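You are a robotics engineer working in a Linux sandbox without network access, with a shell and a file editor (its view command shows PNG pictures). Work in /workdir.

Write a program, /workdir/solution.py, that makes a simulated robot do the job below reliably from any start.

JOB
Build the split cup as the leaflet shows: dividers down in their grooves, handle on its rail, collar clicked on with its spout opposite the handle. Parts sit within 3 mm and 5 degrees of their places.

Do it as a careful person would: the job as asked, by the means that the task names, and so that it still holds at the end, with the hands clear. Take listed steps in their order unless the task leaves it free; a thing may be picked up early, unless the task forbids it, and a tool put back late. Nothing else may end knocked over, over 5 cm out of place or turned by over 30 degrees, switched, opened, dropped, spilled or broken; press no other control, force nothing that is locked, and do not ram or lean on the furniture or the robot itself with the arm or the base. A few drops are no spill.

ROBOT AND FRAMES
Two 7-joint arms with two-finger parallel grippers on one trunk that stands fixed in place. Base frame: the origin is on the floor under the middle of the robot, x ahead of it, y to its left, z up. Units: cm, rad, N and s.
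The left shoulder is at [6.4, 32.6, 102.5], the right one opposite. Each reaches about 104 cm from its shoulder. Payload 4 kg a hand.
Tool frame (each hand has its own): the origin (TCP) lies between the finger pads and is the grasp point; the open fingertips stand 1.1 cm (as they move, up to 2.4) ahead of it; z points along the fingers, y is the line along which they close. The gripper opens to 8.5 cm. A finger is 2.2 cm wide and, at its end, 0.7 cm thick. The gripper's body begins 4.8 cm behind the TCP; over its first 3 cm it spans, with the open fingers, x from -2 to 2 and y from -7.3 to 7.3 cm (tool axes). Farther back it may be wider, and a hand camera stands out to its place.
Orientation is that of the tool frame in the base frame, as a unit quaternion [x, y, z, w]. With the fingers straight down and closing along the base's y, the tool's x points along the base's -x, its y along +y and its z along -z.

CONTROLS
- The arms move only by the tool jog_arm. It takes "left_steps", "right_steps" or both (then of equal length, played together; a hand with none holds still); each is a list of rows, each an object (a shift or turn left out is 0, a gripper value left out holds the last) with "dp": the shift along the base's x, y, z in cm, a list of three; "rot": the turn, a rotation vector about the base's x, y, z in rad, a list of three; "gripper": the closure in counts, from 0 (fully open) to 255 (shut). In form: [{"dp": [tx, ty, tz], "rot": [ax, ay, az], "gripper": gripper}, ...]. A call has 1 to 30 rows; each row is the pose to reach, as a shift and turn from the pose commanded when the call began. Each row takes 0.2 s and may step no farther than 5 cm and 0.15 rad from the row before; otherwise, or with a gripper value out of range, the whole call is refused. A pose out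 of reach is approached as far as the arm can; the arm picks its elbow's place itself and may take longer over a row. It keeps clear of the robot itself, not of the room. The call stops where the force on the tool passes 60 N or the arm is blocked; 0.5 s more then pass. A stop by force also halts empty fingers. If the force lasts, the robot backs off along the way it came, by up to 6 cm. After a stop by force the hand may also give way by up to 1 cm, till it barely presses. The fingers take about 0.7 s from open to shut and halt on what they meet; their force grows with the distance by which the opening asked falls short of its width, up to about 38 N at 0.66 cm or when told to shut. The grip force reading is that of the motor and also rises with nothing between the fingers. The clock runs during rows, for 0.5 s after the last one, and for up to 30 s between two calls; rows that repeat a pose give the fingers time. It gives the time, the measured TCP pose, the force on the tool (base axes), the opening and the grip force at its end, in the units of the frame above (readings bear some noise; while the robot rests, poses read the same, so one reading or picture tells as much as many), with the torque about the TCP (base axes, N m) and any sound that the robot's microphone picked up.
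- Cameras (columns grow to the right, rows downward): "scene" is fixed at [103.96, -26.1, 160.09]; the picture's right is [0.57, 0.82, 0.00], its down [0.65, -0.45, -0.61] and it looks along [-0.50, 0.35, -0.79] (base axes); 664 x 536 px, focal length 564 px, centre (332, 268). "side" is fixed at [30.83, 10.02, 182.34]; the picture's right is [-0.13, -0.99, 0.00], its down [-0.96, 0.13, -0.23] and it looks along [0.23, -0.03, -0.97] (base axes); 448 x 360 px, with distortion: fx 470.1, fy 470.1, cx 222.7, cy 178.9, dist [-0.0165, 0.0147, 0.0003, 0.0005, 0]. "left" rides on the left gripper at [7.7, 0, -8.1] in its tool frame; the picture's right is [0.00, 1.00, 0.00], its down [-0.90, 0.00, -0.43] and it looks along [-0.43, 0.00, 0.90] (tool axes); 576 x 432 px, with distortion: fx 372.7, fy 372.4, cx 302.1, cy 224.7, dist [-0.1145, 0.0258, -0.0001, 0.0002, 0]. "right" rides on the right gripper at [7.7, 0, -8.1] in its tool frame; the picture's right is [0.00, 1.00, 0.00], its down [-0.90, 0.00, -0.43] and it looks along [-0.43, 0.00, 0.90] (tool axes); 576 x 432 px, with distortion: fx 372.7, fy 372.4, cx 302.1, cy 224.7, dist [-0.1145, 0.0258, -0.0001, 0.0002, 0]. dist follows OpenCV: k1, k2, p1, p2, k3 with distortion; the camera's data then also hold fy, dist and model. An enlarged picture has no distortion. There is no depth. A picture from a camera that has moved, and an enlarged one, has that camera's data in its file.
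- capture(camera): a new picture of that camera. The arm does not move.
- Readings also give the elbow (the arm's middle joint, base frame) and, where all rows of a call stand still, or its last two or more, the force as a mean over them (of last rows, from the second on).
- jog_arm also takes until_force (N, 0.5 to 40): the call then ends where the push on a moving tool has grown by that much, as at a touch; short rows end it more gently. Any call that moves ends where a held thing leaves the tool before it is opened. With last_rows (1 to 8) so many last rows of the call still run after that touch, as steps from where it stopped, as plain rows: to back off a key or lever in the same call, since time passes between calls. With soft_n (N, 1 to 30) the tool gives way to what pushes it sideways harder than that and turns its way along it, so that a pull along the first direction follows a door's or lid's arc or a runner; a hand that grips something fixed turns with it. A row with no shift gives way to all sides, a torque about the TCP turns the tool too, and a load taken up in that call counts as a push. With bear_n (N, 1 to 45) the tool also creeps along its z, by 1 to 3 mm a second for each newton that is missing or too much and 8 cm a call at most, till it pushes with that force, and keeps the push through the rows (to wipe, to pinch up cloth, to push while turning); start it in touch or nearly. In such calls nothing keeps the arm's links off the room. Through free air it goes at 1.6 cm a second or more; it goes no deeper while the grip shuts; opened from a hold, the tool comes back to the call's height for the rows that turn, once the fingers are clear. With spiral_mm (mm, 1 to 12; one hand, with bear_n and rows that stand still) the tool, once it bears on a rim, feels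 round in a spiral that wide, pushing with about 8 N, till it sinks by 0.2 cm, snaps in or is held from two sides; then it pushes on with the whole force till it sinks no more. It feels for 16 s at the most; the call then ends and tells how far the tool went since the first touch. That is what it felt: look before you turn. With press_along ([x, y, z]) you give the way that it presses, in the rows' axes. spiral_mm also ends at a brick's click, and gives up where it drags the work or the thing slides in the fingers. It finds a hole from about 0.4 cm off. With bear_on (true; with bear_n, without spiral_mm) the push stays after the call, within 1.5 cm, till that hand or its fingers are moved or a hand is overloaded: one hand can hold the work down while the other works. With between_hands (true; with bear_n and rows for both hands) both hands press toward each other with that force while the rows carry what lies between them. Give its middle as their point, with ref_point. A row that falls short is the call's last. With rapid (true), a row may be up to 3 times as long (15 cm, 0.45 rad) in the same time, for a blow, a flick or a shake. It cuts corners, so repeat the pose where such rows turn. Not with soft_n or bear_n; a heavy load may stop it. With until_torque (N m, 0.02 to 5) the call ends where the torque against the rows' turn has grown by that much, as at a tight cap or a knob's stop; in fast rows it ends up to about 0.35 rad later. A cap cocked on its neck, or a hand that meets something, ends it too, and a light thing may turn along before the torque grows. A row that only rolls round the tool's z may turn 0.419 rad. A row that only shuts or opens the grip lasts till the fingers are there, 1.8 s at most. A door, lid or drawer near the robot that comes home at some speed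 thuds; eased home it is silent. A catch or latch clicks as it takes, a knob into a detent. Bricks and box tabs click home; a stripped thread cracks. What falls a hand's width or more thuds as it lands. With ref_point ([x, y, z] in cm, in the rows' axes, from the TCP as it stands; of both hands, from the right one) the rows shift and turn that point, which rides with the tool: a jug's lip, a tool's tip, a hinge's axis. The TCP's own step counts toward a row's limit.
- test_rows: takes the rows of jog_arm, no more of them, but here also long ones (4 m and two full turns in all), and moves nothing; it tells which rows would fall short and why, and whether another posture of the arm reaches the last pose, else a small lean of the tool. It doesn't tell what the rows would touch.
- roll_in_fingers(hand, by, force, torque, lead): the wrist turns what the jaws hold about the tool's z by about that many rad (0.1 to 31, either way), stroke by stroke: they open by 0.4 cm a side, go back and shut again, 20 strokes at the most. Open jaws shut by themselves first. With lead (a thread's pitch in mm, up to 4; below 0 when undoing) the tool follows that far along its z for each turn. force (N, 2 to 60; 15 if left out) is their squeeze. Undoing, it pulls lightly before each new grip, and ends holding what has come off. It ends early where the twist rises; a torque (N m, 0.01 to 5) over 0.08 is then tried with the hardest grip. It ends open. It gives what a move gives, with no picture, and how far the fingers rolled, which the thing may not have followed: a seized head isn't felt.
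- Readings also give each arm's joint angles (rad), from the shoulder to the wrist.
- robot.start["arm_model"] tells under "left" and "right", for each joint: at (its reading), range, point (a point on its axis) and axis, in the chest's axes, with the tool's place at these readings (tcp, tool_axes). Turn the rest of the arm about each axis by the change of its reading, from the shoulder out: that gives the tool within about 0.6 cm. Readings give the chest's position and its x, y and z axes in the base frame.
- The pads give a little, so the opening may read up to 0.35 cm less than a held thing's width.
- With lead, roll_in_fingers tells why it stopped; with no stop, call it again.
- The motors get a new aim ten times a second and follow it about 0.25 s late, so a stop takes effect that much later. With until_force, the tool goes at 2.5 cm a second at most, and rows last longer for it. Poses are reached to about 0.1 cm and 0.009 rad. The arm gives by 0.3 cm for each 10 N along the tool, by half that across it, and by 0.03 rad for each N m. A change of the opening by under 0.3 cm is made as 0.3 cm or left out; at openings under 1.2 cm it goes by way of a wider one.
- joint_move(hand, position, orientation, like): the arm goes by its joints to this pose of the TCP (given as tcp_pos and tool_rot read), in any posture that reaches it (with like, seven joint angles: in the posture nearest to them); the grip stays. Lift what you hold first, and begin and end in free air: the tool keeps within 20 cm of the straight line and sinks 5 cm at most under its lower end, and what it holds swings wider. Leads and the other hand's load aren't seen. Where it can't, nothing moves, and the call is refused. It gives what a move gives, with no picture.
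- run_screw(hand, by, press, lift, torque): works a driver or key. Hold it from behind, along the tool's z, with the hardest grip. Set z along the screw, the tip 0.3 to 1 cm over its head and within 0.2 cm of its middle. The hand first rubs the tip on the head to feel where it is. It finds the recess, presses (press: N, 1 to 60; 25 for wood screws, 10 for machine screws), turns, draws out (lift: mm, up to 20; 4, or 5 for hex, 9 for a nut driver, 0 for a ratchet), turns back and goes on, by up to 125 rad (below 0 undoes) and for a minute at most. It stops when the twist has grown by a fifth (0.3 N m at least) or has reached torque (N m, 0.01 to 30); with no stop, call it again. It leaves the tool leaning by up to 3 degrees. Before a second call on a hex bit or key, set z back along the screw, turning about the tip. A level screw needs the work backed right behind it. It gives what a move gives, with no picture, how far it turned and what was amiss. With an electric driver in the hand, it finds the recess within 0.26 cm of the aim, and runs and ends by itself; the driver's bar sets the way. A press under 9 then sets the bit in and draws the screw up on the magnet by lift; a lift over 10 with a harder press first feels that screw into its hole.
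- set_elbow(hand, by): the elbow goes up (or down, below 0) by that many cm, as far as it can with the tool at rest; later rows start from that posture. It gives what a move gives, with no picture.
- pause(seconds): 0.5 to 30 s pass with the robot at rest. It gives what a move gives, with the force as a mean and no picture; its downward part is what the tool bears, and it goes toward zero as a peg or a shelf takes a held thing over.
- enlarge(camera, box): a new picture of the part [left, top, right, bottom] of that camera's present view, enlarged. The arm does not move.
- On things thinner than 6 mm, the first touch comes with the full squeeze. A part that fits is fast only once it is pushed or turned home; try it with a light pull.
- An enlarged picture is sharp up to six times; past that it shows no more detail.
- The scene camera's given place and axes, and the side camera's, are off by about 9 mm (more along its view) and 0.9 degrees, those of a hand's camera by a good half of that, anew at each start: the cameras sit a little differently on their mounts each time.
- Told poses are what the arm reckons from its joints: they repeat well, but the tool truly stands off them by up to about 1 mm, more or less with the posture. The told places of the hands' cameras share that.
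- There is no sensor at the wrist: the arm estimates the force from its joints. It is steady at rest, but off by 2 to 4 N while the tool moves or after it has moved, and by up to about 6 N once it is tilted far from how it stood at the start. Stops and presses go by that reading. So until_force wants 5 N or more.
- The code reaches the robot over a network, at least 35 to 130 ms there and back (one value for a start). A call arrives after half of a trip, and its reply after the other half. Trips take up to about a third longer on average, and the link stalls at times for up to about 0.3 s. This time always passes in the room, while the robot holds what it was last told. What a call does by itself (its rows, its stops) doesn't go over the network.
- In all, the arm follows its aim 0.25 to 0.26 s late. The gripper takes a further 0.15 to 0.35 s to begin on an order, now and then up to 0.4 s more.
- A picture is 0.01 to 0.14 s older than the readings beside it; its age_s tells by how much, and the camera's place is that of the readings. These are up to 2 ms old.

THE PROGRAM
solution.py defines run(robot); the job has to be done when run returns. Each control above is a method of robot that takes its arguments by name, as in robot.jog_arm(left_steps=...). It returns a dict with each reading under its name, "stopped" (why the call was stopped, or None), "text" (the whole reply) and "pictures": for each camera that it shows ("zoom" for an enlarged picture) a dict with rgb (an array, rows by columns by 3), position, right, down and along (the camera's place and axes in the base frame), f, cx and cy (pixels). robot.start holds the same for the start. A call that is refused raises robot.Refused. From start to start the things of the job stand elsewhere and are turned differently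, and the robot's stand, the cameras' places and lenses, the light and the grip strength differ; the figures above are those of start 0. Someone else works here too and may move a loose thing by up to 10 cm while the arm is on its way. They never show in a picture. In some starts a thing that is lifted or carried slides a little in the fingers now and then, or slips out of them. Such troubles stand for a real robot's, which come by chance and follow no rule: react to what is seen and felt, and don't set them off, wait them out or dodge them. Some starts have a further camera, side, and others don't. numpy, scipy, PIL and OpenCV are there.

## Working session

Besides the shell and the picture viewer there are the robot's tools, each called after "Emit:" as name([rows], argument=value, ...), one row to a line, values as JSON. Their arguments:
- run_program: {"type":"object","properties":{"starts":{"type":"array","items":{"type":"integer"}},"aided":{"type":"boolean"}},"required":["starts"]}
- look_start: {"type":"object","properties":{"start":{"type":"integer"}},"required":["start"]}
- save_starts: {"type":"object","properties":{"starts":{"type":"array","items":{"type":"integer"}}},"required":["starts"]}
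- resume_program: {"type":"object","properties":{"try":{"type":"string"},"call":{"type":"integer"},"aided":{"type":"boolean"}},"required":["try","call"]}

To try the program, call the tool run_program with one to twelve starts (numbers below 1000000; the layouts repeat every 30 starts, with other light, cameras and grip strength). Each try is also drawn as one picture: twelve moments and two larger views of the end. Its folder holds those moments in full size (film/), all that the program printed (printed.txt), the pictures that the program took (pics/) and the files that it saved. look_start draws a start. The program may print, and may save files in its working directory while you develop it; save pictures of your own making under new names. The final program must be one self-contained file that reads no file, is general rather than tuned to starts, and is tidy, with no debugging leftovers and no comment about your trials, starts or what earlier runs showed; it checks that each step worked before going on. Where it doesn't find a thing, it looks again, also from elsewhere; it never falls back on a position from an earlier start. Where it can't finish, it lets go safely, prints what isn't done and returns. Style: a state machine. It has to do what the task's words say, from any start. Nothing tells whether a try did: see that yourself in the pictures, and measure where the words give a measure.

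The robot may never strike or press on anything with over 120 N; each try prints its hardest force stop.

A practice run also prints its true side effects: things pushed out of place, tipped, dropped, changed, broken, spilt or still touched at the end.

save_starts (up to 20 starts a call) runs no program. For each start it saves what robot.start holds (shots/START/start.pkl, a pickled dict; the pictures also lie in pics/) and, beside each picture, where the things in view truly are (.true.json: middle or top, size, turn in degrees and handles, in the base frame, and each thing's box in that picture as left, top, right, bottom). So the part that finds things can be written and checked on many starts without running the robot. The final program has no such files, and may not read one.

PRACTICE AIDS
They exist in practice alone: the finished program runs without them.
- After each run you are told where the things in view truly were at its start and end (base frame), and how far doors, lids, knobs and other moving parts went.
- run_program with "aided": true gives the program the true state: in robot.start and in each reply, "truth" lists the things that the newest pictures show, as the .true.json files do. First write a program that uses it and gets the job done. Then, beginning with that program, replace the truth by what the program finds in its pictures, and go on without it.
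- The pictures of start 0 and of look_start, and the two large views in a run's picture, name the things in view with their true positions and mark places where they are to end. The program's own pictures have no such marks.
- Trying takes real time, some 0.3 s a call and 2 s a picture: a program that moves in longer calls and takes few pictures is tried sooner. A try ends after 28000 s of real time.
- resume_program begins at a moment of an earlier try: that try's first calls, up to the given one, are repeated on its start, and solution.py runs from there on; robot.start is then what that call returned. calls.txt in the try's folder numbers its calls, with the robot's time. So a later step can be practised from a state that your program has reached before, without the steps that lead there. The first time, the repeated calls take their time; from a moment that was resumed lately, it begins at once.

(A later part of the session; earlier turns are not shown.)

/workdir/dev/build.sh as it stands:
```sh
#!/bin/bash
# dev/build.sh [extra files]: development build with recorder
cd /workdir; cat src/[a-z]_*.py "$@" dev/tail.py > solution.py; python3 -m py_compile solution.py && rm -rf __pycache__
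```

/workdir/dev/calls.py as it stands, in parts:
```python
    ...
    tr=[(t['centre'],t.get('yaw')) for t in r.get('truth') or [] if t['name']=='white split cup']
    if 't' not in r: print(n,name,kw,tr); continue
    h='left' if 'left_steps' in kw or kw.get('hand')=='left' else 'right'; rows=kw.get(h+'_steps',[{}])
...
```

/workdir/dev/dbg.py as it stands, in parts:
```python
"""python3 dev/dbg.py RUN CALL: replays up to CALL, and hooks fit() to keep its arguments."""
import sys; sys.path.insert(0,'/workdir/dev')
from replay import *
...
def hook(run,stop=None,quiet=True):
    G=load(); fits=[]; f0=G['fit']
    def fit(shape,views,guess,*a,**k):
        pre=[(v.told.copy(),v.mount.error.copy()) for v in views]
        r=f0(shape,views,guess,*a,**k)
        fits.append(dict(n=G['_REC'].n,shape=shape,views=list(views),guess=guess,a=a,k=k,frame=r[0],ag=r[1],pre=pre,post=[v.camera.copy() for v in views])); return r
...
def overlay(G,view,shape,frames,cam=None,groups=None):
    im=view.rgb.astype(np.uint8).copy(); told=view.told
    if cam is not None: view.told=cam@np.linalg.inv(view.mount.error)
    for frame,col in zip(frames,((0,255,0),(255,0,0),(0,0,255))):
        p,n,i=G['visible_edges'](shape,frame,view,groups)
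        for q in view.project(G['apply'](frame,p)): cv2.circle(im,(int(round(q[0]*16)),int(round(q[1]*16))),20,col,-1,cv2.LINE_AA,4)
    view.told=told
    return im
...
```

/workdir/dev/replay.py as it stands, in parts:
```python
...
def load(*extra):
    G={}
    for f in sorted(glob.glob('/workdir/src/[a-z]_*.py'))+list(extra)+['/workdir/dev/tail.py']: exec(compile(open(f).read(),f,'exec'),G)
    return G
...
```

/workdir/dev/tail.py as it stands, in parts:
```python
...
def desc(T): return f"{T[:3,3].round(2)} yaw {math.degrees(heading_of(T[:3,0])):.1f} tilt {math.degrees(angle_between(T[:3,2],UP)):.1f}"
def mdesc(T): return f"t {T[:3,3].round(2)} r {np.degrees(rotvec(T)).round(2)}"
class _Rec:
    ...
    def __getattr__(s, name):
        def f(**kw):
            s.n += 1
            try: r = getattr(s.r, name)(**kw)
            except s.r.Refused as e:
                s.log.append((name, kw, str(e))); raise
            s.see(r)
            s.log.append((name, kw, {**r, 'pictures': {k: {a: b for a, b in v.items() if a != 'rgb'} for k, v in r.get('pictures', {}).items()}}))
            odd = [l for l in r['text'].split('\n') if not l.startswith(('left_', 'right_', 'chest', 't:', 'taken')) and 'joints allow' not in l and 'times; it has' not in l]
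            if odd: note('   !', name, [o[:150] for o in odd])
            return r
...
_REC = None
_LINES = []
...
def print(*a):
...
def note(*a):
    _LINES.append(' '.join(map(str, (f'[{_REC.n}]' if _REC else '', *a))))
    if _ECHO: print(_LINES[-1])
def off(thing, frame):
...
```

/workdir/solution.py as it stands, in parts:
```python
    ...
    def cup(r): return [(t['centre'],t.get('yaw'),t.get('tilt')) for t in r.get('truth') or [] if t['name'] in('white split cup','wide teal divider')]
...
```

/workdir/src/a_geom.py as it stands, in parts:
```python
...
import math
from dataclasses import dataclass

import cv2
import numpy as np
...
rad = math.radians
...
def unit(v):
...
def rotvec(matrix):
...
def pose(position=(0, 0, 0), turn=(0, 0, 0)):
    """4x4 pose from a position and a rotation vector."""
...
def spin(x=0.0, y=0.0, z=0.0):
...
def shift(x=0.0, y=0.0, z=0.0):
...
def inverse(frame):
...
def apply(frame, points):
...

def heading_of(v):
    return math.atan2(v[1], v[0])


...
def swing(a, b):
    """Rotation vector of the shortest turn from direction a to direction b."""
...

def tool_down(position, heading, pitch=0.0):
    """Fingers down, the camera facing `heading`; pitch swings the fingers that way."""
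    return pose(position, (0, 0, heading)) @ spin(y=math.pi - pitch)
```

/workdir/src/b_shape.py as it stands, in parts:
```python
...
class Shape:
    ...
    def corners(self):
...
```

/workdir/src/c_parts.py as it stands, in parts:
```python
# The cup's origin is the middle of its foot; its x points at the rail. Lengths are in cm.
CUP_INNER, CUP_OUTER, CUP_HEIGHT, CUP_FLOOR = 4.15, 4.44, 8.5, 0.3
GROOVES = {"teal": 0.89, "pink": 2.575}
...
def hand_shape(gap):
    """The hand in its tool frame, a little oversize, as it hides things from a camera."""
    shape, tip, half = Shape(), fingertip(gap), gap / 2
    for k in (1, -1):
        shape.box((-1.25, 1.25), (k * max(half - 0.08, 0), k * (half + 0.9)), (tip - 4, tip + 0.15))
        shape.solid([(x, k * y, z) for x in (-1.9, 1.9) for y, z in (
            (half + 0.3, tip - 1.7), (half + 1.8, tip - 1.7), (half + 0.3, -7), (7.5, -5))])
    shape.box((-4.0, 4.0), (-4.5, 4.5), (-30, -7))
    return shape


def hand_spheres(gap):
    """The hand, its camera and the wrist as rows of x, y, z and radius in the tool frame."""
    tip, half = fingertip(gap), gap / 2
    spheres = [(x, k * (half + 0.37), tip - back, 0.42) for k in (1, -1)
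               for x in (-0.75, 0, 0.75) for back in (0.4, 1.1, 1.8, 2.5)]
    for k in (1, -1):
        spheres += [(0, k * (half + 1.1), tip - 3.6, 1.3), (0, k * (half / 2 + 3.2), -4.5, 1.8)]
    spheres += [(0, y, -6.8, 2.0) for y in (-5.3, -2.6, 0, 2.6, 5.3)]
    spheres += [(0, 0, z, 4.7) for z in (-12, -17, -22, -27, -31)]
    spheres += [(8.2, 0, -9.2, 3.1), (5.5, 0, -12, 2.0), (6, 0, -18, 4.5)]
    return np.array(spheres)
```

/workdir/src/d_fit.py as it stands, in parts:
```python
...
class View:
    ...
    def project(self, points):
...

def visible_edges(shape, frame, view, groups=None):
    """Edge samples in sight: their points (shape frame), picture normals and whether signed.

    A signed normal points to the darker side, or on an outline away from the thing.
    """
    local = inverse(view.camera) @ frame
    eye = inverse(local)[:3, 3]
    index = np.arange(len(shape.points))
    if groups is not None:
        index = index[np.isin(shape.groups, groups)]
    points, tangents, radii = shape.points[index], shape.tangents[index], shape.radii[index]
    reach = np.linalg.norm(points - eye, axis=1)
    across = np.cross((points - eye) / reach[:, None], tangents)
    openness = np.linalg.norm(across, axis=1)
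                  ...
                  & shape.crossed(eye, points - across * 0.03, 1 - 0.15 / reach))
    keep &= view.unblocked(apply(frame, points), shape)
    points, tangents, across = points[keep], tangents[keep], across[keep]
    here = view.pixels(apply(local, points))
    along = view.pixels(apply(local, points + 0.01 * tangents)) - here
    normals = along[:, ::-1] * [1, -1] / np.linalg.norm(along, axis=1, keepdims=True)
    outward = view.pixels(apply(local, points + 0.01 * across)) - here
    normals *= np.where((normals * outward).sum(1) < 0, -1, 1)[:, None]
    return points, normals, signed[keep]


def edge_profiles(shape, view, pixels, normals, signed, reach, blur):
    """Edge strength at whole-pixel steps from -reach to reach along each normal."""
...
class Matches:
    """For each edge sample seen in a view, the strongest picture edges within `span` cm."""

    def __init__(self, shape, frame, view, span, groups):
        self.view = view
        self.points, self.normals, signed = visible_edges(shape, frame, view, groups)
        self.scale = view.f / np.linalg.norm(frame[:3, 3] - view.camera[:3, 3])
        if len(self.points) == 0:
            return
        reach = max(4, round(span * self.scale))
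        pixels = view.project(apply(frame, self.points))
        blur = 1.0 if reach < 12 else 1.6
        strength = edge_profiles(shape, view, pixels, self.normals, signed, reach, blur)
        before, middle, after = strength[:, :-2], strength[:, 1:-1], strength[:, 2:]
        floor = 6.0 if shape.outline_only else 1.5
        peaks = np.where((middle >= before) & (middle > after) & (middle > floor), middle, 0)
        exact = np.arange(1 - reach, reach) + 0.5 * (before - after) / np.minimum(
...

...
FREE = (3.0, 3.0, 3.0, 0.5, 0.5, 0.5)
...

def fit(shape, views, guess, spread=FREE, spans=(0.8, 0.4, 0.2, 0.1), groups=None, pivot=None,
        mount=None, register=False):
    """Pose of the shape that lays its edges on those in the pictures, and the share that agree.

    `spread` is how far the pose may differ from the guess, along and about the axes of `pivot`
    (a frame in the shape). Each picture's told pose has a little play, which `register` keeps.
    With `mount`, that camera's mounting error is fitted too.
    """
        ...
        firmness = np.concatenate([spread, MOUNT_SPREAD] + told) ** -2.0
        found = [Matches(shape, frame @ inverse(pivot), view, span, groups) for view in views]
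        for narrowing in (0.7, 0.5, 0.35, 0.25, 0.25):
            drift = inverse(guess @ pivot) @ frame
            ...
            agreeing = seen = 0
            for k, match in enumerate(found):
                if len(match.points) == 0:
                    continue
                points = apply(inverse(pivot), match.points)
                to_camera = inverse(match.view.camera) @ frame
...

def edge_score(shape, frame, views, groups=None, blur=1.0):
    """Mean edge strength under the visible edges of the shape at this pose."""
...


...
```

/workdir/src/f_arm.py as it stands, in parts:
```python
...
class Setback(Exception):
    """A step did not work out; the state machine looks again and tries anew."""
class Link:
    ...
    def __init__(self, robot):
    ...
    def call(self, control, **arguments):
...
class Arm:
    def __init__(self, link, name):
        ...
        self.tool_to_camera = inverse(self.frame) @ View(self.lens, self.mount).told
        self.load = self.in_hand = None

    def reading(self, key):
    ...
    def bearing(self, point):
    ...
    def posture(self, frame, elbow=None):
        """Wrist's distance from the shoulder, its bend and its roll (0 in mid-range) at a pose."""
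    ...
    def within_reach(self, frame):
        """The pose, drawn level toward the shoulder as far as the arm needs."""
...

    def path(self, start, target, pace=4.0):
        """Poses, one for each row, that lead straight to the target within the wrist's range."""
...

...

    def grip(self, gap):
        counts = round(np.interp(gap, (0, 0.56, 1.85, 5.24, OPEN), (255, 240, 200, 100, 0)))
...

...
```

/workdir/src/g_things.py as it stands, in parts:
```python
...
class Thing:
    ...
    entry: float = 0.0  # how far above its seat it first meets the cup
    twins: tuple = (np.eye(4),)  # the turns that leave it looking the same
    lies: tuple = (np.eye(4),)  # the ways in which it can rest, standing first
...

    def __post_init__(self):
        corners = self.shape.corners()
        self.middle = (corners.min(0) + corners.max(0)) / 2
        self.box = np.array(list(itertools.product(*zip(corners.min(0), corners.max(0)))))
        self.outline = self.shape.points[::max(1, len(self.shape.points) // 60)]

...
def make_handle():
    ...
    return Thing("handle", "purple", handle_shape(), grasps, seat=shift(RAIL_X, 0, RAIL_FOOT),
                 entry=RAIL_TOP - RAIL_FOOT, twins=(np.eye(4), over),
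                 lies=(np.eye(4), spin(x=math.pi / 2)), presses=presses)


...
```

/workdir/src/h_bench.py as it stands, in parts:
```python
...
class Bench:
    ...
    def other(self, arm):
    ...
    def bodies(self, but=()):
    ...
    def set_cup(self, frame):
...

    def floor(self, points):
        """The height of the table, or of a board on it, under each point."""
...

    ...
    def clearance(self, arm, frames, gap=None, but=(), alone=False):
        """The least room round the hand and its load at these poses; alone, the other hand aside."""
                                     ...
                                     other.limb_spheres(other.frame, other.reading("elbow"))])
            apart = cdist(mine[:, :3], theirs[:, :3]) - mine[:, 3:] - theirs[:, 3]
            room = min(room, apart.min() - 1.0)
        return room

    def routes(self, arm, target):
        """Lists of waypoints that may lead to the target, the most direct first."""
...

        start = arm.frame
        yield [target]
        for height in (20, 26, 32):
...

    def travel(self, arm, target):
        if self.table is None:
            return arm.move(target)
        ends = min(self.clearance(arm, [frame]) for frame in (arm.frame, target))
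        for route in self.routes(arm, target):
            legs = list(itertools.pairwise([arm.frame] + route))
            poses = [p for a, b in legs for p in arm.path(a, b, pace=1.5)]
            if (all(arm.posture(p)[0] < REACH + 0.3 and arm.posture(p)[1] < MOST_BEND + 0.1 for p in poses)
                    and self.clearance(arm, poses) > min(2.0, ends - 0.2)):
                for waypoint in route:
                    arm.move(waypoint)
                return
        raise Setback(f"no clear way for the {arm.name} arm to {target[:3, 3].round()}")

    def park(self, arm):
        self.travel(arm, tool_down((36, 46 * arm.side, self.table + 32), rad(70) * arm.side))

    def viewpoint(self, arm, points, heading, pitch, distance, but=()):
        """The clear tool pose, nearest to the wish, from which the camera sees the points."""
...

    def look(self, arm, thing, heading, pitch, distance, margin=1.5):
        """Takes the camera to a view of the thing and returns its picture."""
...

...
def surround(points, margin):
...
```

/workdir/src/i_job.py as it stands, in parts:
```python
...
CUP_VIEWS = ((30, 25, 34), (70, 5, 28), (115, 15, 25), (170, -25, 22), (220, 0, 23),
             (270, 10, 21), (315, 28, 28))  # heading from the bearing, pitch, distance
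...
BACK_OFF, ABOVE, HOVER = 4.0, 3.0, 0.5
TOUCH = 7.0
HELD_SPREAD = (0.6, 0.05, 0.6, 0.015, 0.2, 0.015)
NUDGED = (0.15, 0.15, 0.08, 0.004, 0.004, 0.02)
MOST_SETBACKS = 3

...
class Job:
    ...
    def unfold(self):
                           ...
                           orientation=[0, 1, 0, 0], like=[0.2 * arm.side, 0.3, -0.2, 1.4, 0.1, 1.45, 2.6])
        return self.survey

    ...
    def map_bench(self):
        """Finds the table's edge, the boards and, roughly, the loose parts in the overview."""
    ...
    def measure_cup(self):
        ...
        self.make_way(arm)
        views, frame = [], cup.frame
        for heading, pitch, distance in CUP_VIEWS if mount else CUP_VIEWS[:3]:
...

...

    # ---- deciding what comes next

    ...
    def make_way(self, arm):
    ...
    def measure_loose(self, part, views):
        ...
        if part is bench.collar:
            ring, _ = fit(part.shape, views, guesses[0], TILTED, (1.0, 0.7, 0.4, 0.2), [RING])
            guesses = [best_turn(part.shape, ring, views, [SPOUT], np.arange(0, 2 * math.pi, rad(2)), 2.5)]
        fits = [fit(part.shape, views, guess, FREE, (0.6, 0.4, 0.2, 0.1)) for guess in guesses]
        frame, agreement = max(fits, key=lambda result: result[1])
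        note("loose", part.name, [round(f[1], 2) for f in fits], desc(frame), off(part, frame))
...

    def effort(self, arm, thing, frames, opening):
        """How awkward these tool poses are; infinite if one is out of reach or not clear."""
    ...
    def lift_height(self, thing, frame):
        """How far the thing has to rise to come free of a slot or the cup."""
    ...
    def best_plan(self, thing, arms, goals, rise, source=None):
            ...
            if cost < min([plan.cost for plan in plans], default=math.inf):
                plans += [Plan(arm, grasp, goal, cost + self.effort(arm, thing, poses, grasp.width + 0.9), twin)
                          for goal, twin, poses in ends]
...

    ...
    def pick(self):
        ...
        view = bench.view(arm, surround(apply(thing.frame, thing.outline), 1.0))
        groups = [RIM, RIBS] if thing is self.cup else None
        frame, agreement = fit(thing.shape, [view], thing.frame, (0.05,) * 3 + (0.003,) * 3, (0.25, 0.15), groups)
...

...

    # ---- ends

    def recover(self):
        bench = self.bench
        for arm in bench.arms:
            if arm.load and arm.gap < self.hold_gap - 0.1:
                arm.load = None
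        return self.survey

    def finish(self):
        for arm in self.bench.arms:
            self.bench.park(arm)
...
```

```bash
cd /workdir && python3 - <<'E'
def sub(p,old,new,cnt=1):
    s=open(p).read(); assert s.count(old)>=1,(p,old); open(p,'w').write(s.replace(old,new) if cnt==0 else s.replace(old,new,cnt))
def between(p,a,b,new):
    s=open(p).read(); i=s.index(a); j=s.index(b,i) if b else len(s); open(p,'w').write(s[:i]+new+s[j:])

# ---- geometry
open('src/a_geom.py','a').write('')
sub('src/a_geom.py','''def tool_down(''','''def straight(start, target, pace, turns=0):
    """Poses, one for each row, that lead to the target, with so many whole twists on top."""
    lean = swing(start[:3, 2], target[:3, 2])
    twist = rotvec(inverse(pose(turn=lean) @ start) @ target)[2] + 2 * math.pi * turns
    travel = target[:3, 3] - start[:3, 3]
    turning = math.hypot(twist, np.linalg.norm(lean))
    count = max(1, math.ceil(max(np.linalg.norm(travel) / pace, turning / 0.13)))
    return [pose(start[:3, 3] + travel * s, lean * s) @ pose(turn=rotvec(start)) @ spin(z=twist * s)
            for s in np.arange(1, count + 1) / count]


def tool_down(''')
sub('src/a_geom.py','''def heading_of(''','''def apart(a, b):
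    """Distance and angle between two poses."""
    return np.linalg.norm(a[:3, 3] - b[:3, 3]), np.linalg.norm(rotvec(inverse(a) @ b))


def heading_of(''')

# ---- parts
sub('src/c_parts.py','4.44, 8.5, 0.3','4.44, 8.5, 0.4')
sub('src/c_parts.py','k * (half + 0.9)), (tip - 4','k * (half + 1.4)), (tip - 4')
sub('src/c_parts.py','''        spheres += [(0, k * (half + 1.1), tip - 3.6, 1.3), (0, k * (half / 2 + 3.2), -4.5, 1.8)]
''','''        spheres += [(x, k * (half + 0.95), tip - back, 0.35)
                    for x in (-0.4, 0.4) for back in (0.65, 1.3, 2.0, 2.7)]
        spheres += [(0, k * (half + 1.2), tip - 4.2, 1.3), (0, k * (half + 2.2), tip - 5.2, 1.5),
                    (0, k * (half / 2 + 3.2), -4.5, 1.8)]
''')

# ---- fitting
p='src/d_fit.py'
sub(p,'''def visible_edges(shape, frame, view, groups=None):
    """Edge samples in sight: their points (shape frame), picture normals and whether signed.

    A signed normal points to the darker side, or on an outline away from the thing.
    """
''','''class Edges(NamedTuple):
    """The edges of a shape, or some groups of them, and the shape's place in a model."""

    shape: Shape
    groups: tuple = None
    place: np.ndarray = np.eye(4)


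def visible_edges(edges, frame, view):
    """Edge samples in sight: their points (model frame), picture normals and whether signed.

    A signed normal points to the darker side, or on an outline away from the thing.
    """
    shape, groups, frame = edges.shape, edges.groups, frame @ edges.place
''')
sub(p,'    return points, normals, signed[keep]','    return apply(edges.place, points), normals, signed[keep]')
sub(p,'''    def __init__(self, shape, frame, view, span, groups):
        self.view = view
        self.points, self.normals, signed = visible_edges(shape, frame, view, groups)
''','''    def __init__(self, edges, frame, view, span):
        self.view, shape = view, edges.shape
        self.points, self.normals, signed = visible_edges(edges, frame, view)
''')
sub(p,'''def fit(shape, views, guess, spread=FREE, spans=(0.8, 0.4, 0.2, 0.1), groups=None, pivot=None,
        mount=None, register=False):
    """Pose of the shape that lays its edges on those in the pictures, and the share that agree.

    `spread` is how far the pose may differ from the guess, along and about the axes of `pivot`
    (a frame in the shape).''','''def fit(model, views, guess, spread, spans, pivot=None, mount=None, register=False):
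    """Pose of a model (a list of Edges) that lays it on the pictures, and the share that agrees.

    `spread` is how far the pose may differ from the guess, along and about the axes of `pivot`
    (a frame in the model).''')
sub(p,'''        found = [Matches(shape, frame @ inverse(pivot), view, span, groups) for view in views]
''','''        found = [Matches(edges, frame @ inverse(pivot), view, span) for view in views for edges in model]
''')
sub(p,'''            for k, match in enumerate(found):
                if len(match.points) == 0:
                    continue
                points =''','''            for match in [match for match in found if len(match.points)]:
                k, points = views.index(match.view),''')
between(p,'def edge_score(',None,'''def edge_score(edges, frame, views, blur):
    """Mean edge strength under those of the edges that are in sight at this pose."""
    values = [np.zeros(10)]
    for view in views:
        points, normals, signed = visible_edges(edges, frame, view)
        if len(points):
            pixels = view.project(apply(frame, points))
            strength = edge_profiles(edges.shape, view, pixels, normals, signed, 0, blur)
            values.append(np.sqrt(strength[:, 0]))
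    return np.concatenate(values).mean()


def best_turn(model, frame, views, blur=2.0):
    """The pose, turned about its own z, at which the model's edges show most strongly."""
    return max((frame @ spin(z=turn) for turn in np.arange(0, 2 * math.pi, rad(1.5))),
               key=lambda turned: sum(edge_score(edges, turned, views, blur) for edges in model))


''')
sub('src/a_geom.py','from dataclasses import dataclass\n','from dataclasses import dataclass\nfrom typing import NamedTuple\n')

# ---- arm
p='src/f_arm.py'
sub(p,'''        self.load = self.in_hand = None
''','''        self.aim = self.frame  # the pose last commanded
        self.load = self.in_hand = self.hold_gap = None
''')
between(p,'    def path(self','    def grip(self','''    def legs(self, waypoints, pace=4.0):
        """The poses of each leg of a route, the hand twisting the way round that the wrist allows."""
        elbow, legs = self.reading("elbow"), []
        start, roll = self.aim, self.side * self.reading("joint angles")[6]
        for target in waypoints:
            ways = []
            for turns in (0, 1, -1):
                poses = straight(start, target, pace, turns)
                rolls = np.unwrap([self.posture(frame, elbow)[2] for frame in [start] + poses])
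                ways.append((poses, roll + rolls[-1] - rolls[0]))
            poses, roll = min(ways, key=lambda way: max(abs(way[1]), math.pi))
            legs.append(poses)
            start = target
        return legs

    def rows(self, poses):
        return {f"{self.name}_steps": [{"dp": (frame[:3, 3] - self.aim[:3, 3]).tolist(),
                                        "rot": rotvec(frame @ inverse(self.aim)).tolist()}
                                       for frame in poses]}

    def can_follow(self, legs):
        poses = [frame for leg in legs for frame in leg[::-5][::-1]]
        return "every row is in reach" in self.link.call("test_rows", **self.rows(poses[-30:]))["text"]

    def follow(self, poses, **options):
        """Runs the poses as rows. Returns whether the arm was stopped on the way."""
        for first in range(0, len(poses), 20):
            chunk = poses[first:first + 20]
            reply = self.link.call("jog_arm", **self.rows(chunk), **options)
            distance, angle = apart(self.frame, chunk[-1])
            cut_short = reply["stopped"] or "out of reach" in reply["text"]
            adrift = not options and (distance > 0.17 or angle > 0.014)
            self.aim = self.frame if cut_short or adrift else chunk[-1]
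            self.check_load()
            if cut_short:
                return bool(reply["stopped"])
        return False

    def check_load(self):
        if self.load:
            self.load.frame = self.frame @ self.in_hand
            if self.gap < 0.4 * self.hold_gap:
                lost, self.load = self.load, None
                raise Setback(f"the {lost.name} has slipped out of the fingers")

    def go(self, poses):
        """Runs the poses through free air and makes sure that the tool is at the last one."""
        target = poses[-1]
        stopped = self.follow(poses)
        if not stopped and self.aim is not target and apart(self.frame, target)[0] < 1.5:
            stopped = self.follow(straight(self.aim, target, 1.0))
        distance, angle = apart(self.frame, target)
        if stopped or distance > 0.5 or angle > 0.04:
            raise Setback(f"the {self.name} arm did not get to {target[:3, 3].round()}")

    def move(self, target, pace=4.0):
        self.go(straight(self.aim, target, pace))

    def feel(self, target, force, pace=0.5):
        """Moves until the push has grown by `force`. Returns whether it met something."""
        return self.follow(straight(self.aim, target, pace), until_force=force)

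    def unfold(self):
        position, orientation = [40, 24 * self.side, 110], [0, 1, 0, 0]
        self.link.call("joint_move", hand=self.name, position=position, orientation=orientation,
                       like=[0.2 * self.side, 0.3, -0.2, 1.4, 0.1, 1.45, 2.6])
        self.aim = tool_down(position, 0)

''')

# ---- bench
p='src/h_bench.py'
sub(p,'''            apart = cdist(mine[:, :3], theirs[:, :3]) - mine[:, 3:] - theirs[:, 3]
            room = min(room, apart.min() - 1.0)''','''            gaps = cdist(mine[:, :3], theirs[:, :3]) - mine[:, 3:] - theirs[:, 3]
            room = min(room, gaps.min() - 1.0)''')
between(p,'    def travel(self','    def park(self','''    def travel(self, arm, target):
        if self.table is None:
            return arm.go(arm.legs([target])[0])
        if max(apart(arm.aim, target)) < 0.01:
            return
        ends = min(self.clearance(arm, [frame]) for frame in (arm.frame, target))
        for route in self.routes(arm, target):
            poses = sum(arm.legs(route, pace=1.5), [])
            legs = arm.legs(route)
            if self.clearance(arm, poses) > min(2.0, ends - 0.2) and arm.can_follow(legs):
                for leg in legs:
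                    arm.go(leg)
                return
        raise Setback(f"no clear way for the {arm.name} arm to {target[:3, 3].round()}")

''')
sub(p,'''    def floor(self''','''    def cup_model(self, *groups):
        """These groups of the cup's edges, each for itself, and the parts that sit on it."""
        return ([Edges(self.cup.shape, (group,)) for group in groups]
                + [Edges(part.shape, None, part.seat) for part in self.parts if part.seated])

    def floor(self''')
sub(p,'''        start = arm.frame
''','''        start = arm.aim
''')
E
cat src/d_fit.py | sed -n '/^def fit/,/^def edge_score/p'
```

```text
def fit(model, views, guess, spread, spans, pivot=None, mount=None, register=False):
    """Pose of a model (a list of Edges) that lays it on the pictures, and the share that agrees.

    `spread` is how far the pose may differ from the guess, along and about the axes of `pivot`
    (a frame in the model). Each picture's told pose has a little play, which `register` keeps.
    With `mount`, that camera's mounting error is fitted too.
    """
    pivot = np.eye(4) if pivot is None else pivot
    frame, agreement = guess @ pivot, 0.0
    for span in spans:
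        slack = np.repeat([30 if mount and span > 0.3 else 1, 1], 3)
        told = [TOLD_SPREAD * slack * view.looseness for view in views]
        firmness = np.concatenate([spread, MOUNT_SPREAD] + told) ** -2.0
        found = [Matches(edges, frame @ inverse(pivot), view, span) for view in views for edges in model]
        for narrowing in (0.7, 0.5, 0.35, 0.25, 0.25):
            drift = inverse(guess @ pivot) @ frame
            error = mount.error if mount else np.eye(4)
            state = np.concatenate([drift[:3, 3], rotvec(drift), error[:3, 3], rotvec(error)]
                                   + [view.play for view in views])
            matrix, slope = np.diag(firmness), firmness * state
            agreeing = seen = 0
            for match in [match for match in found if len(match.points)]:
                k, points = views.index(match.view), apply(inverse(pivot), match.points)
                to_camera = inverse(match.view.camera) @ frame
                local = apply(to_camera, points)
                miss, weight = match.misses(local, max(1.2, narrowing * span * match.scale))
                agreeing += (np.abs(miss) < max(1.3, 0.04 * match.scale)).sum()
                seen += len(miss)
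                by_point = np.c_[match.normals, -(match.normals * local[:, :2]).sum(1) / local[:, 2]]
                by_point *= match.view.f / local[:, 2:]
                by_shift = by_point @ to_camera[:3, :3]
                by_camera = -np.c_[by_point, np.cross(local, by_point)]
                rows = np.zeros((len(miss), len(state)))
                rows[:, :6] = np.c_[by_shift, np.cross(points, by_shift)]
                rows[:, 6:12] = by_camera * (match.view.mount is mount)
                rows[:, 12 + 6 * k:18 + 6 * k] = by_camera
                matrix += rows.T @ (rows * weight[:, None])
                slope += rows.T @ (miss * weight)
            matrix[range(3, 6), range(3, 6)] += DAMPING
            step = -np.linalg.solve(matrix, slope)
            frame = frame @ pose(step[:3], step[3:6])
            for view, change in zip(views, step[12:].reshape(-1, 6)):
                view.play = view.play + change
            if mount:
                mount.error = mount.error @ pose(step[6:9], step[9:12])
            agreement = agreeing / max(seen, 20 * len(views))
    for view in views:
        if register:
            view.told, view.looseness = view.camera @ inverse(view.mount.error), 0.3
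        view.play = np.zeros(6)
    return frame @ inverse(pivot), agreement


def edge_score(edges, frame, views, blur):
```

```bash
cd /workdir && cat > dev/ed.py <<'E'
def sub(p,old,new,cnt=1):
    p='/workdir/src/'+p if '/' not in p else p
    s=open(p).read(); assert s.count(old)>=1,(p,old); open(p,'w').write(s.replace(old,new) if cnt==0 else s.replace(old,new,cnt))
def between(p,a,b,new):
    p='/workdir/src/'+p if '/' not in p else p
    s=open(p).read(); i=s.index(a); j=s.index(b,i) if b else len(s); open(p,'w').write(s[:i]+new+s[j:])
E
python3 - <<'E'
import sys; sys.path.insert(0,'/workdir/dev')
from ed import *
p='i_job.py'
sub(p,'''NUDGED = (0.15, 0.15, 0.08, 0.004, 0.004, 0.02)
''','''SLID = (0.5, 0.5, 0.08, 1e-4, 1e-4, 1e-4)
NUDGED = (0.15, 0.15, 0.08, 1e-4, 1e-4, 0.02)
SEATED_SPREAD = (0.2, 0.2, 0.5, 0.05, 0.05, 0.05)
''')
between(p,'''            self.link.call("joint_move"''','        return self.survey','''            arm.unfold()
''')
between(p,'        views, frame = [], cup.frame','    # ---- deciding','''        views, frame, rim = [], cup.frame, [Edges(cup.shape, (RIM,))]
        for heading, pitch, distance in CUP_VIEWS if mount else CUP_VIEWS[:3]:
            heading = arm.bearing(cup.centre) + arm.side * rad(heading)
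            views.append(bench.look(arm, cup, heading, rad(pitch), distance))
            views[-1].blockers = views[-1].blockers[:2]
            frame, _ = fit(rim, views, frame, UNTURNED, (1.8, 1, 0.6, 0.4, 0.2), mount=mount)
            agreement = fit(rim, views[-1:], frame, SLID, (0.2, 0.1))[1]
            note("view", round(agreement, 2), desc(frame), mdesc(arm.mount.error))
            if agreement < 0.5:
                if mount:
                    mount.error = np.eye(4)
                raise Setback("the cup is not where it was")
            bench.set_cup(frame)
        bench.block(views, [(cup.shape, frame)])
        bench.set_cup(best_turn(bench.cup_model(RIBS, RAIL), frame, views))
        bench.block(views, bench.bodies())
        frame, agreement = fit(bench.cup_model(RIM, RIBS), views, cup.frame, UPRIGHT, (0.2, 0.15, 0.1), mount=mount)
        note("mount", arm.name, mdesc(arm.mount.error), round(agreement, 2), desc(frame), off(cup, frame))
        bench.set_cup(frame)
        bench.table = frame[2, 3]
        self.calibrated += [arm] * bool(mount)
        if mount and len(self.calibrated) == 1:
            self.map_bench()
        return self.choose

''')
sub(p,'''            ring, _ = fit(part.shape, views, guesses[0], TILTED, (1.0, 0.7, 0.4, 0.2), [RING])
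            guesses = [best_turn(part.shape, ring, views, [SPOUT], np.arange(0, 2 * math.pi, rad(2)), 2.5)]
        fits = [fit(part.shape, views, guess, FREE, (0.6, 0.4, 0.2, 0.1)) for guess in guesses]
''','''            ring, _ = fit([Edges(part.shape, (RING,))], views, guesses[0], TILTED, (1.0, 0.7, 0.4, 0.2))
            guesses = [best_turn([Edges(part.shape, (SPOUT,))], ring, views, blur=2.5)]
        fits = [fit(part.model, views, guess, FREE, (0.6, 0.4, 0.2, 0.1)) for guess in guesses]
''')
sub(p,'grasp.width + 0.9), twin)','grasp.width), twin)')
between(p,'''        groups = [RIM, RIBS] if thing''','    # ---- ends','''        model = bench.cup_model(RIM, RIBS) if thing is self.cup else thing.model
        frame, agreement = fit(model, [view], thing.frame, (0.05,) * 3 + (0.003,) * 3, (0.25, 0.15))
        note("before grasp", round(agreement, 2), mdesc(inverse(thing.frame) @ frame))
        if agreement < 0.4:
            raise Setback(f"the {thing.name} has been moved")
        thing.frame, take = frame, frame @ grasp.frame
        arm.move(take @ shift(z=-BACK_OFF))
        if arm.feel(take, TOUCH):
            raise Setback(f"the fingers met something on their way to the {thing.name}")
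        arm.grip(SHUT)
        note("gripped", arm.gap, arm.reading("gripper_force"), arm.reading("wrist_force"))
        if not 0.5 * grasp.width < arm.gap < grasp.width + 0.6:
            arm.grip(grasp.opening)
            raise Setback(f"the fingers did not close on the {thing.name}")
        arm.load, arm.in_hand, arm.hold_gap = thing, inverse(grasp.held), arm.gap
        arm.move(shift(z=self.lift_height(thing, frame)) @ arm.aim, pace=0.7)
        note("lifted", arm.gap, arm.reading("wrist_force"))
        return self.set_down if self.plan.twin is None else self.align

    def set_down(self):
        bench, thing, arm = self.bench, self.thing, self.plan.arm
        target = self.plan.goal @ inverse(arm.in_hand)
        bench.travel(arm, shift(z=1.5 if thing is self.cup else ABOVE) @ target)
        met = arm.feel(shift(z=-0.4) @ target, TOUCH - 1, pace=0.25)
        note("set down", met, mdesc(inverse(self.plan.goal) @ thing.frame), arm.gap)
        self.release(arm, self.plan.grasp.opening)
        thing.frame = self.plan.goal
        if thing is self.cup:
            self.cup.seated = True
        return self.choose

    def release(self, arm, opening):
        arm.load = None
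        arm.grip(opening)
        arm.move(arm.within_reach(arm.aim @ shift(z=-BACK_OFF)), pace=1.5)

    def sight_cup(self, arm, part):
        """Measures the cup anew with both cameras; returns their pictures of it and the part."""
        bench, cup = self.bench, self.cup
        points = np.vstack([apply(cup.frame, cup.shape.points[cup.shape.groups == OUTER_RIM]),
                            apply(part.frame, part.outline)])
        views = [bench.view(a, surround(points, 0.8)) for a in (arm, bench.other(arm))]
        views[1].looseness = 3.0
        frame, _ = fit(bench.cup_model(RIM), views, cup.frame, SLID, (0.9, 0.5))
        frame, agreement = fit(bench.cup_model(RIM, RIBS, RAIL), views, frame, NUDGED, (0.25, 0.15, 0.1),
                               register=True)
        note("cup", round(agreement, 2), mdesc(inverse(cup.frame) @ frame), off(cup, frame))
        if agreement < 0.4:
            raise Setback("the cup has been moved")
        bench.set_cup(frame)
        bench.block(views, bench.bodies())
        return views

    def over_seat(self, height):
        """The pose of the part in work this far above its seat."""
        return self.cup.frame @ shift(z=height) @ self.thing.seat @ self.plan.twin

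    def align(self):
        """Holds the part just over its seat while the other hand's camera watches from the side."""
        bench, part, arm = self.bench, self.thing, self.plan.arm
        bench.travel(arm, self.over_seat(part.entry + ABOVE) @ inverse(arm.in_hand))
        self.watch(bench.other(arm), part)
        self.measure_held(arm, part)
        aside = pose(self.cup.frame[:3, 0] * part.standoff)
        arm.move(aside @ self.over_seat(part.entry + ABOVE) @ inverse(arm.in_hand))
        if arm.feel(aside @ self.over_seat(part.entry + HOVER) @ inverse(arm.in_hand), TOUCH):
            raise Setback(f"the {part.name} met something above its seat")
        for _ in range(4):
            self.measure_held(arm, part)
            hover = self.over_seat(part.entry + HOVER)
            distance, angle = apart(hover, part.frame)
            arm.move(hover @ inverse(arm.in_hand), pace=0.5)
            if distance < 0.2 and angle < 0.03:
                return self.insert
        raise Setback(f"the {part.name} does not come to rest over its seat")

    def measure_held(self, arm, part):
        views, pivot = self.sight_cup(arm, part), inverse(arm.in_hand)
        for turn, spans in ((0, (0.4,)), (0, (1.5, 0.8, 0.4)), (15, (1.5, 0.8, 0.4)), (-15, (1.5, 0.8, 0.4))):
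            guess = arm.frame @ spin(y=rad(turn)) @ arm.in_hand
            frame, agreement = fit(part.model, views, guess, HELD_SPREAD, spans + (0.2, 0.1), pivot)
            note("held", round(agreement, 2), "moved", mdesc(inverse(part.frame) @ frame), "to seat", mdesc(inverse(self.over_seat(0)) @ frame), off(part, frame))
            if agreement > 0.6:
                part.frame, arm.in_hand = frame, inverse(arm.frame) @ frame
                return
        raise Setback(f"the {part.name} is not seen in the fingers")

    def watch(self, arm, part):
        bench, cup = self.bench, self.cup
        entry = cup.frame @ shift(z=part.entry) @ part.seat
        points = apply(entry, part.outline[part.outline[:, 2] < 3])
        heading = min((heading_of(k * cup.frame[:3, 1]) for k in (1, -1)), key=abs)
        arm.grip(OPEN)
        bench.travel(arm, bench.viewpoint(arm, points, heading, rad(32), 27, but=(cup, *bench.parts)))

    def insert(self):
        part, arm = self.thing, self.plan.arm

        def lower(height, force, pace):
            met = arm.feel(self.over_seat(height) @ inverse(arm.in_hand), force, pace)
            note("lower", height, met, mdesc(inverse(self.over_seat(0)) @ part.frame), arm.reading("wrist_force"), arm.reading("wrist_torque"))
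            return part.frame[2, 3] - self.over_seat(0)[2, 3]

        if part is self.bench.collar:
            lower(-0.2, TOUCH, 0.15)
        else:
            if lower(part.entry - 1.3, TOUCH, 0.15) > part.entry - 0.9:
                raise Setback(f"the {part.name} did not enter")
            for force in (10, 15):
                if lower(-0.3, force, 0.4) < 0.15:
                    break
        self.release(arm, self.plan.grasp.width + 1.0)
        return self.check

    def check(self):
        part, arm = self.thing, self.plan.arm
        views = self.sight_cup(arm, part)
        fits = [fit(part.model, views, self.over_seat(height), SEATED_SPREAD, (0.4, 0.2, 0.1))
                for height in (0, 0.6, 1.2)]
        part.frame, agreement = max(fits, key=lambda result: result[1])
        miss = inverse(self.over_seat(0)) @ part.frame
        note("check", [round(f[1], 2) for f in fits], mdesc(miss), off(part, part.frame))
        if agreement < 0.35 or np.hypot(*miss[:2, 3]) > 0.4:
            raise Setback(f"the {part.name} is not in its place")
        if miss[2, 3] > 0.18 or np.linalg.norm(rotvec(miss)) > rad(3) or (
                part is self.bench.collar and not self.pushes):
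            return self.press
        part.seated = True
        return self.choose

    def press(self):
        bench, part = self.bench, self.thing
        self.pushes += 1
        if self.pushes > 3:
            raise Setback(f"the {part.name} does not go home")
        seat = self.cup.frame @ part.seat
        rise = shift(z=max(0, part.frame[2, 3] - seat[2, 3]) + 2)
        cost, arm, push = min(
            ((push.cost + self.effort(arm, part, [seat @ push.frame, rise @ seat @ push.frame], push.opening),
              arm, push) for arm in bench.arms for push in part.presses), key=lambda entry: entry[0])
        if cost == math.inf:
            raise Setback(f"the {part.name} cannot be reached to press it home")
        self.make_way(arm)
        arm.grip(push.opening)
        bench.travel(arm, rise @ seat @ push.frame)
        arm.move(shift(z=-1.5) @ rise @ seat @ push.frame)
        arm.feel(shift(z=-1.5) @ seat @ push.frame, 35, pace=0.15)
        note("pressed", arm.name, mdesc(inverse(seat @ push.frame) @ arm.frame), arm.reading("wrist_force"))
        arm.move(rise @ shift(z=2) @ seat @ push.frame)
        self.plan.arm = arm
        self.watch(bench.other(arm), part)
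        return self.check

''')
between(p,'    def recover(self)','    def finish','''    def recover(self):
        bench = self.bench
        for arm in bench.arms:
            height = bench.table + (24 if arm.load in bench.dividers else 17) - arm.aim[2, 3]
            if height > 0 and arm.load is not self.cup:
                arm.move(arm.within_reach(shift(z=height) @ arm.aim), pace=1.5)
        return self.survey

''')
sub('g_things.py','''    twins: tuple''','''    standoff: float = 0.0  # how far it keeps off the cup's wall on the way there
    twins: tuple''')
sub('g_things.py','entry=RAIL_TOP - RAIL_FOOT, twins','entry=RAIL_TOP - RAIL_FOOT, standoff=0.3, twins')
sub('g_things.py','''        corners = self.shape.corners()
''','''        corners = self.shape.corners()
        self.model = [Edges(self.shape)]
''')
sub('h_bench.py','''    def look(self''','''    def block(self, views, bodies):
        """Tells the views which bodies, besides the hands, may hide things."""
        for view in views:
            view.blockers = view.blockers[:2] + bodies

    def look(self''')
sub('/workdir/dev/dbg.py','''    def fit(shape,views,guess,*a,**k):''','''    def fit(shape,views,guess,*a,**k):''')
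sub('/workdir/dev/dbg.py','''        p,n,i=G['visible_edges'](shape,frame,view,groups)
        for q in''','''      for e in shape:
        p,n,i=G['visible_edges'](e,frame,view)
        for q in''')
sub('/workdir/dev/tail.py',"and 'times; it has' not in l]","and 'times; it has' not in l and 'every row is in' not in l and 'changed by as much as was asked' not in l]")
sub('/workdir/dev/tail.py',"    _LINES.append(' '.join(map(str, (f'[{_REC.n}]' if _REC else '', *a))))","    _LINES.append(' '.join(map(str, (f'[{_REC.n}]' if _REC else '', *a))).replace('np.float64', ''))")
E
dev/build.sh; python3 -m pyflakes solution.py 2>&1 | head
```

```text
python3.13: No module named pyflakes
```

Emit:
run_program(starts=[30], aided=true)

```text
start 30: the program ran to its end; ended at 64 s after 62 calls; force stops 0; side effects: none; picture: runs/018_start30/film.png
truly, at the start (base frame, cm): white split cup middle [65.1, 11.1, 80.2], turned -109.0 degrees; narrow pink divider middle [57.2, 42.4, 82.2], turned -90.0 degrees; wide teal divider middle [57.1, 30.8, 82.2], turned -90.0 degrees; wide teal divider middle [65.7, 42.4, 82.2], turned -90.0 degrees; narrow pink divider middle [65.6, 30.8, 82.2], turned -90.0 degrees; purple cup handle middle [55.7, -16.7, 79.4], turned -80.0 degrees; grey spout collar middle [67.2, -19.9, 78.2], turned -25.0 degrees; cup parts board middle [59.7, -12.1, 76.4], turned -89.0 degrees; divider stand middle [61.1, 36.6, 77.6], turned -90.0 degrees
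truly, at the end (base frame, cm): white split cup middle [65.1, 11.1, 80.2], turned -109.0 degrees; narrow pink divider middle [57.2, 42.4, 82.2], turned -90.0 degrees; wide teal divider middle [57.1, 30.8, 82.2], turned -90.0 degrees; wide teal divider middle [65.7, 42.4, 82.2], turned -90.0 degrees; narrow pink divider middle [65.6, 30.8, 82.2], turned -90.0 degrees; purple cup handle middle [55.7, -16.7, 79.4], turned -80.0 degrees; grey spout collar middle [67.2, -19.9, 78.2], turned -25.0 degrees; split cup leaflet middle [82.5, 12.0, 89.5], turned -90.0 degrees; divider stand middle [61.1, 36.6, 77.6], turned -90.0 degrees; teal stir stick middle [97.3, 27.4, 83.1], turned 176.0 degrees; violet stir stick middle [98.3, 17.4, 83.1], turned 161.0 degrees; teal paint cup middle [97.1, 25.4, 80.6], turned -90.0 degrees; cup parts board middle [59.7, -12.1, 76.4], turned -89.0 degrees; violet paint cup middle [97.6, 15.6, 80.6], turned -90.0 degrees; berry stir stick middle [97.3, 8.1, 83.1], turned -171.0 degrees; copper stir stick middle [96.6, 37.4, 83.1], turned -169.0 degrees
setback in pick: no clear way for the left arm to [61. 13. 89.]
setback in survey: no clear way for the left arm to [ 47.  -3. 115.]
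setback in survey: no clear way for the left arm to [ 49.  -6. 116.]
not done: teal divider, teal divider, pink divider, pink divider, handle, collar
cpu 13
```

```bash
cd /workdir && sed -n '/mount/,$p' runs/018_start30/notes.txt | grep -v coarse | cut -c1-330; python3 dev/calls.py 018 30-50 | cut -c1-200
```

```text
[39] mount left t [-0.07  0.39  0.5 ] r [-0.39  0.5  -0.43] 0.96 [65.27 11.65 75.95] yaw -109.1 tilt 0.0 <off [-0.01  0.01 -0.  ] -0.1 true tilt 0>
[39] table 75.94684634949351 edge 49.09984125468254 foot 71.69984125468254
[39] STATE choose None t 47.6
[39] STATE plan_cup cup t 47.6
[39] STATE pick cup t 47.6
[39] plan left 0.0 grasp t [ 0.   -4.25  8.6 ] r [180.   0.   0.] goal [56.1   7.   75.95] yaw -115.0 tilt 0.0
[43]    ! test_rows ['left hand would fall short: row 6, 7 (row 6: joint 7 at its end (1 is at the shoulder); short by 0.4 cm and 1.361 rad; another posture of the arm reac']
[44]    ! test_rows ['left hand would fall short: row 7, 8, 9 (row 7: joint 7 at its end (1 is at the shoulder); short by 0.3 cm and 1.414 rad; another posture of the arm r']
[45]    ! test_rows ['left hand would fall short: row 7, 8, 9 (row 7: joint 7 at its end (1 is at the shoulder); short by 0.3 cm and 1.466 rad; another posture of the arm r']
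[46]    ! test_rows ['left hand would fall short: row 7, 8, 9 (row 7: joint 6, 7 at its end (1 is at the shoulder); short by 0.3 cm and 1.536 rad; another posture of the ar']
[47]    ! test_rows ['left hand would fall short: row 8, 9, 10, 11 (row 8: joint 6, 7 at its end (1 is at the shoulder); short by 0.1 cm and 1.169 rad; another posture of t']
[48]    ! test_rows ['left hand would fall short: row 9, 10, 11, 12, 13 (row 9: joint 6, 7 at its end (1 is at the shoulder); short by 0.1 cm and 0.89 rad; another posture ']
>> setback in pick: no clear way for the left arm to [61. 13. 89.]
[48] STATE recover cup t 58.6
[48] STATE survey cup t 58.6
[50]    ! test_rows ['left hand would fall short: row 6, 7, 8, 9 (row 6: joint 7 at its end (1 is at the shoulder); short by 1.1 cm and 1.518 rad; another posture of the ar']
[51]    ! test_rows ['left hand would fall short: row 7, 8, 9, 10, 11 (row 7: joint 7 at its end (1 is at the shoulder); short by 1.1 cm and 1.518 rad; another posture of t']
[52]    ! test_rows ['left hand would fall short: row 7, 8, 9, 10, 11 (row 7: joint 7 at its end (1 is at the shoulder); short by 1.0 cm and 1.536 rad; another posture of t']
[53]    ! test_rows ['left hand would fall short: row 7, 8, 9, 10, 11 (row 7: joint 6, 7 at its end (1 is at the shoulder); short by 1.0 cm and 1.553 rad; another posture o']
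[54]    ! test_rows ['left hand would fall short: row 7, 8, 9, 10, 11, 12 (row 7: joint 6, 7 at its end (1 is at the shoulder); short by 0.1 cm and 1.309 rad; another postu']
[55]    ! test_rows ['left hand would fall short: row 8, 9, 10, 13, 14 (row 8: joint 6, 7 at its end (1 is at the shoulder); short by 0.2 cm and 1.047 rad; another posture ']
>> setback in survey: no clear way for the left arm to [ 47.  -3. 115.]
[55] STATE recover cup t 61.6
[55] STATE survey cup t 61.6
[57]    ! test_rows ['left hand would fall short: row 6, 7, 8, 9 (row 6: joint 7 at its end (1 is at the shoulder); short by 1.2 cm and 1.571 rad; another posture of the ar']
[58]    ! test_rows ['left hand would fall short: row 7, 8, 9, 10, 11 (row 7: joint 7 at its end (1 is at the shoulder); short by 1.2 cm and 1.571 rad; another posture of t']
[59]    ! test_rows ['left hand would fall short: row 7, 8, 9, 10, 11 (row 7: joint 7 at its end (1 is at the shoulder); short by 1.1 cm and 1.606 rad; another posture of t']
[60]    ! test_rows ['left hand would fall short: row 7, 8, 9, 10, 11 (row 7: joint 7 at its end (1 is at the shoulder); short by 1.1 cm and 1.641 rad; another posture of t']
[61]    ! test_rows ['left hand would fall short: row 7, 8, 9, 10, 12, 13 (row 7: joint 6, 7 at its end (1 is at the shoulder); short by 0.2 cm and 1.361 rad; another postu']
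[62]    ! test_rows ['left hand would fall short: row 8, 9, 10, 13, 14 (row 8: joint 6, 7 at its end (1 is at the shoulder); short by 0.1 cm and 1.1 rad; another posture of']
>> setback in survey: no clear way for the left arm to [ 49.  -6. 116.]
[62] STATE give_up cup t 63.6
>> not done: teal divider, teal divider, pink divider, pink divider, handle, collar
>> cpu 13
30 enlarge {'camera': 'left', 'box': [163, 93, 448, 307]} [([65.1, 11.1, 80.2], -109.0)]
31 test_rows {'left_steps': [{'dp': [1.881497986788652, -0.8514984142015898, 0.7696810367660305], 'rot': [-0.019201955189309096, 0.19714357777325248, 0.307292954967526]}, {'dp': [5.017327964769741, -2
32 jog l 8 {'dp': [5.017, -2.271, 2.052], 'rot': [0.035, 0.449, 0.859]} {} -> [66.86 11.85 95.71] gap 8.53 0.0 F [-2.8 -1.2  3.6] q [-0.23  1.52 -0.59] [([65.1, 11.1, 80.2], -109.0)]  []
33 enlarge {'camera': 'left', 'box': [144, 78, 438, 298]} [([65.1, 11.1, 80.2], -109.0)]
34 test_rows {'left_steps': [{'dp': [0.03602244912418939, 0.45755295392805806, -0.6010863602457874], 'rot': [-0.04470085774913781, 0.022392694491834324, 0.24934123376242165]}, {'dp': [0.12607857193468
35 jog l 7 {'dp': [0.126, 1.601, -2.104], 'rot': [-0.129, 0.126, 0.871]} {} -> [66.93 13.46 93.51] gap 8.53 0.2 F [-2.7 -1.4  0.8] q [-0.46  1.49 -1.3 ] [([65.1, 11.1, 80.2], -109.0)]  []
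36 enlarge {'camera': 'left', 'box': [148, 92, 421, 297]} [([65.1, 11.1, 80.2], -109.0)]
37 test_rows {'left_steps': [{'dp': [-1.482984895515287, 2.228481729959377, 0.9805329939263601], 'rot': [-0.07515163519456282, -0.029167319761783453, 0.22805701840774772]}, {'dp': [-5.190447134303497,
38 jog l 7 {'dp': [-5.19, 7.8, 3.432], 'rot': [-0.322, -0.017, 0.779]} {} -> [61.8  21.21 97.01] gap 8.53 0.1 F [-0.7 -3.3 -0.2] q [-0.81  1.08 -1.51] [([65.1, 11.1, 80.2], -109.0)]  []
39 enlarge {'camera': 'left', 'box': [189, 117, 378, 259]} [([65.1, 11.1, 80.2], -109.0)]
40 test_rows {'right_steps': [{'dp': [0.0, 0.0, 0.4468463494935122], 'rot': [-4.8917144185011687e-17, -8.110255775794431e-17, 6.490833009650655e-17]}]} [([65.1, 11.1, 80.2], -109.0)]
41 jog r 1 {'dp': [0.0, 0.0, 0.447], 'rot': [-0.0, -0.0, 0.0]} {} -> [ 35.96 -45.98 107.95] gap 8.53 0.0 F [-1.2  0.3 -1.7] q [0.   1.39 2.33] [([65.1, 11.1, 80.2], -109.0)]  []
42 jog l 3 {'gripper': 211} {} -> [61.8  21.21 97.01] gap 1.44 0.1 F [-0.6 -3.2 -0.1] q [-0.81  1.08 -1.51] [([65.1, 11.1, 80.2], -109.0)]  []
43 test_rows {'left_steps': [{'dp': [-0.017514073027363963, -0.2650959551407155, -0.27306613118361156], 'rot': [0.039411924837545895, -0.04598692456066521, -0.1121097001646488]}, {'dp': [-0.1050844381
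44 test_rows {'left_steps': [{'dp': [0.0, 0.0, 0.0], 'rot': [3.298484887978497e-17, 5.430619011048149e-17, 5.842702814352994e-17]}, {'dp': [-0.017514073027363963, -0.2650959551407155, -0.0342655773879
45 test_rows {'left_steps': [{'dp': [0.0, 0.0, 4.937767100974611], 'rot': [3.298484887978497e-17, 5.430619011048149e-17, 5.842702814352994e-17]}, {'dp': [-0.017514073027363963, -0.2650959551407155, 4.
46 test_rows {'left_steps': [{'dp': [0.0, 0.0, 10.937767100974611], 'rot': [3.298484887978497e-17, 5.430619011048149e-17, 5.842702814352994e-17]}, {'dp': [-0.017514073027363963, -0.2650959551407155, 1
47 test_rows {'left_steps': [{'dp': [0.0, 0.0, 4.937767100974611], 'rot': [3.298484887978497e-17, 5.430619011048149e-17, 5.842702814352994e-17]}, {'dp': [-11.293209734557607, -1.0077633736368163, 8.93
48 test_rows {'left_steps': [{'dp': [0.0, 0.0, 4.937767100974611], 'rot': [3.298484887978497e-17, 5.430619011048149e-17, 5.842702814352994e-17]}, {'dp': [-3.719158556198522, 0.34891009290123876, 5.604
49 jog l 3 {'gripper': 0} {} -> [61.8  21.21 97.01] gap 8.53 0.1 F [-0.6 -3.1 -0.2] q [-0.81  1.08 -1.51] [([65.1, 11.1, 80.2], -109.0)]  []
50 test_rows {'left_steps': [{'dp': [-0.36097990597784246, -0.5915333573038986, 0.4388029451580735], 'rot': [0.036152023573167595, -0.053240950440323107, -0.11004989195960349]}, {'dp': [-2.16587943586
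```

```bash
cd /workdir && python3 - <<'E'
import sys; sys.path.insert(0,'/workdir/dev')
from ed import *
between('f_arm.py','    def rows(self','    def can_follow','''    def rows(self, poses):
        rows, last = [], np.zeros(3)
        for frame in poses:
            turn = rotvec(frame @ inverse(self.aim))
            last = min((turn + 2 * math.pi * k * unit(turn) for k in (0, -1, 1)),
                       key=lambda same: np.linalg.norm(same - last))
            rows.append({"dp": (frame[:3, 3] - self.aim[:3, 3]).tolist(), "rot": last.tolist()})
        return {f"{self.name}_steps": rows}

''')
sub('/workdir/dev/calls.py',"    if 't' not in r: print(n,name,kw,tr); continue","    if 't' not in r: print(n,name,kw if name!='test_rows' else r['text'][:200],tr); continue")
E
dev/build.sh
```

```text
(no output)
```

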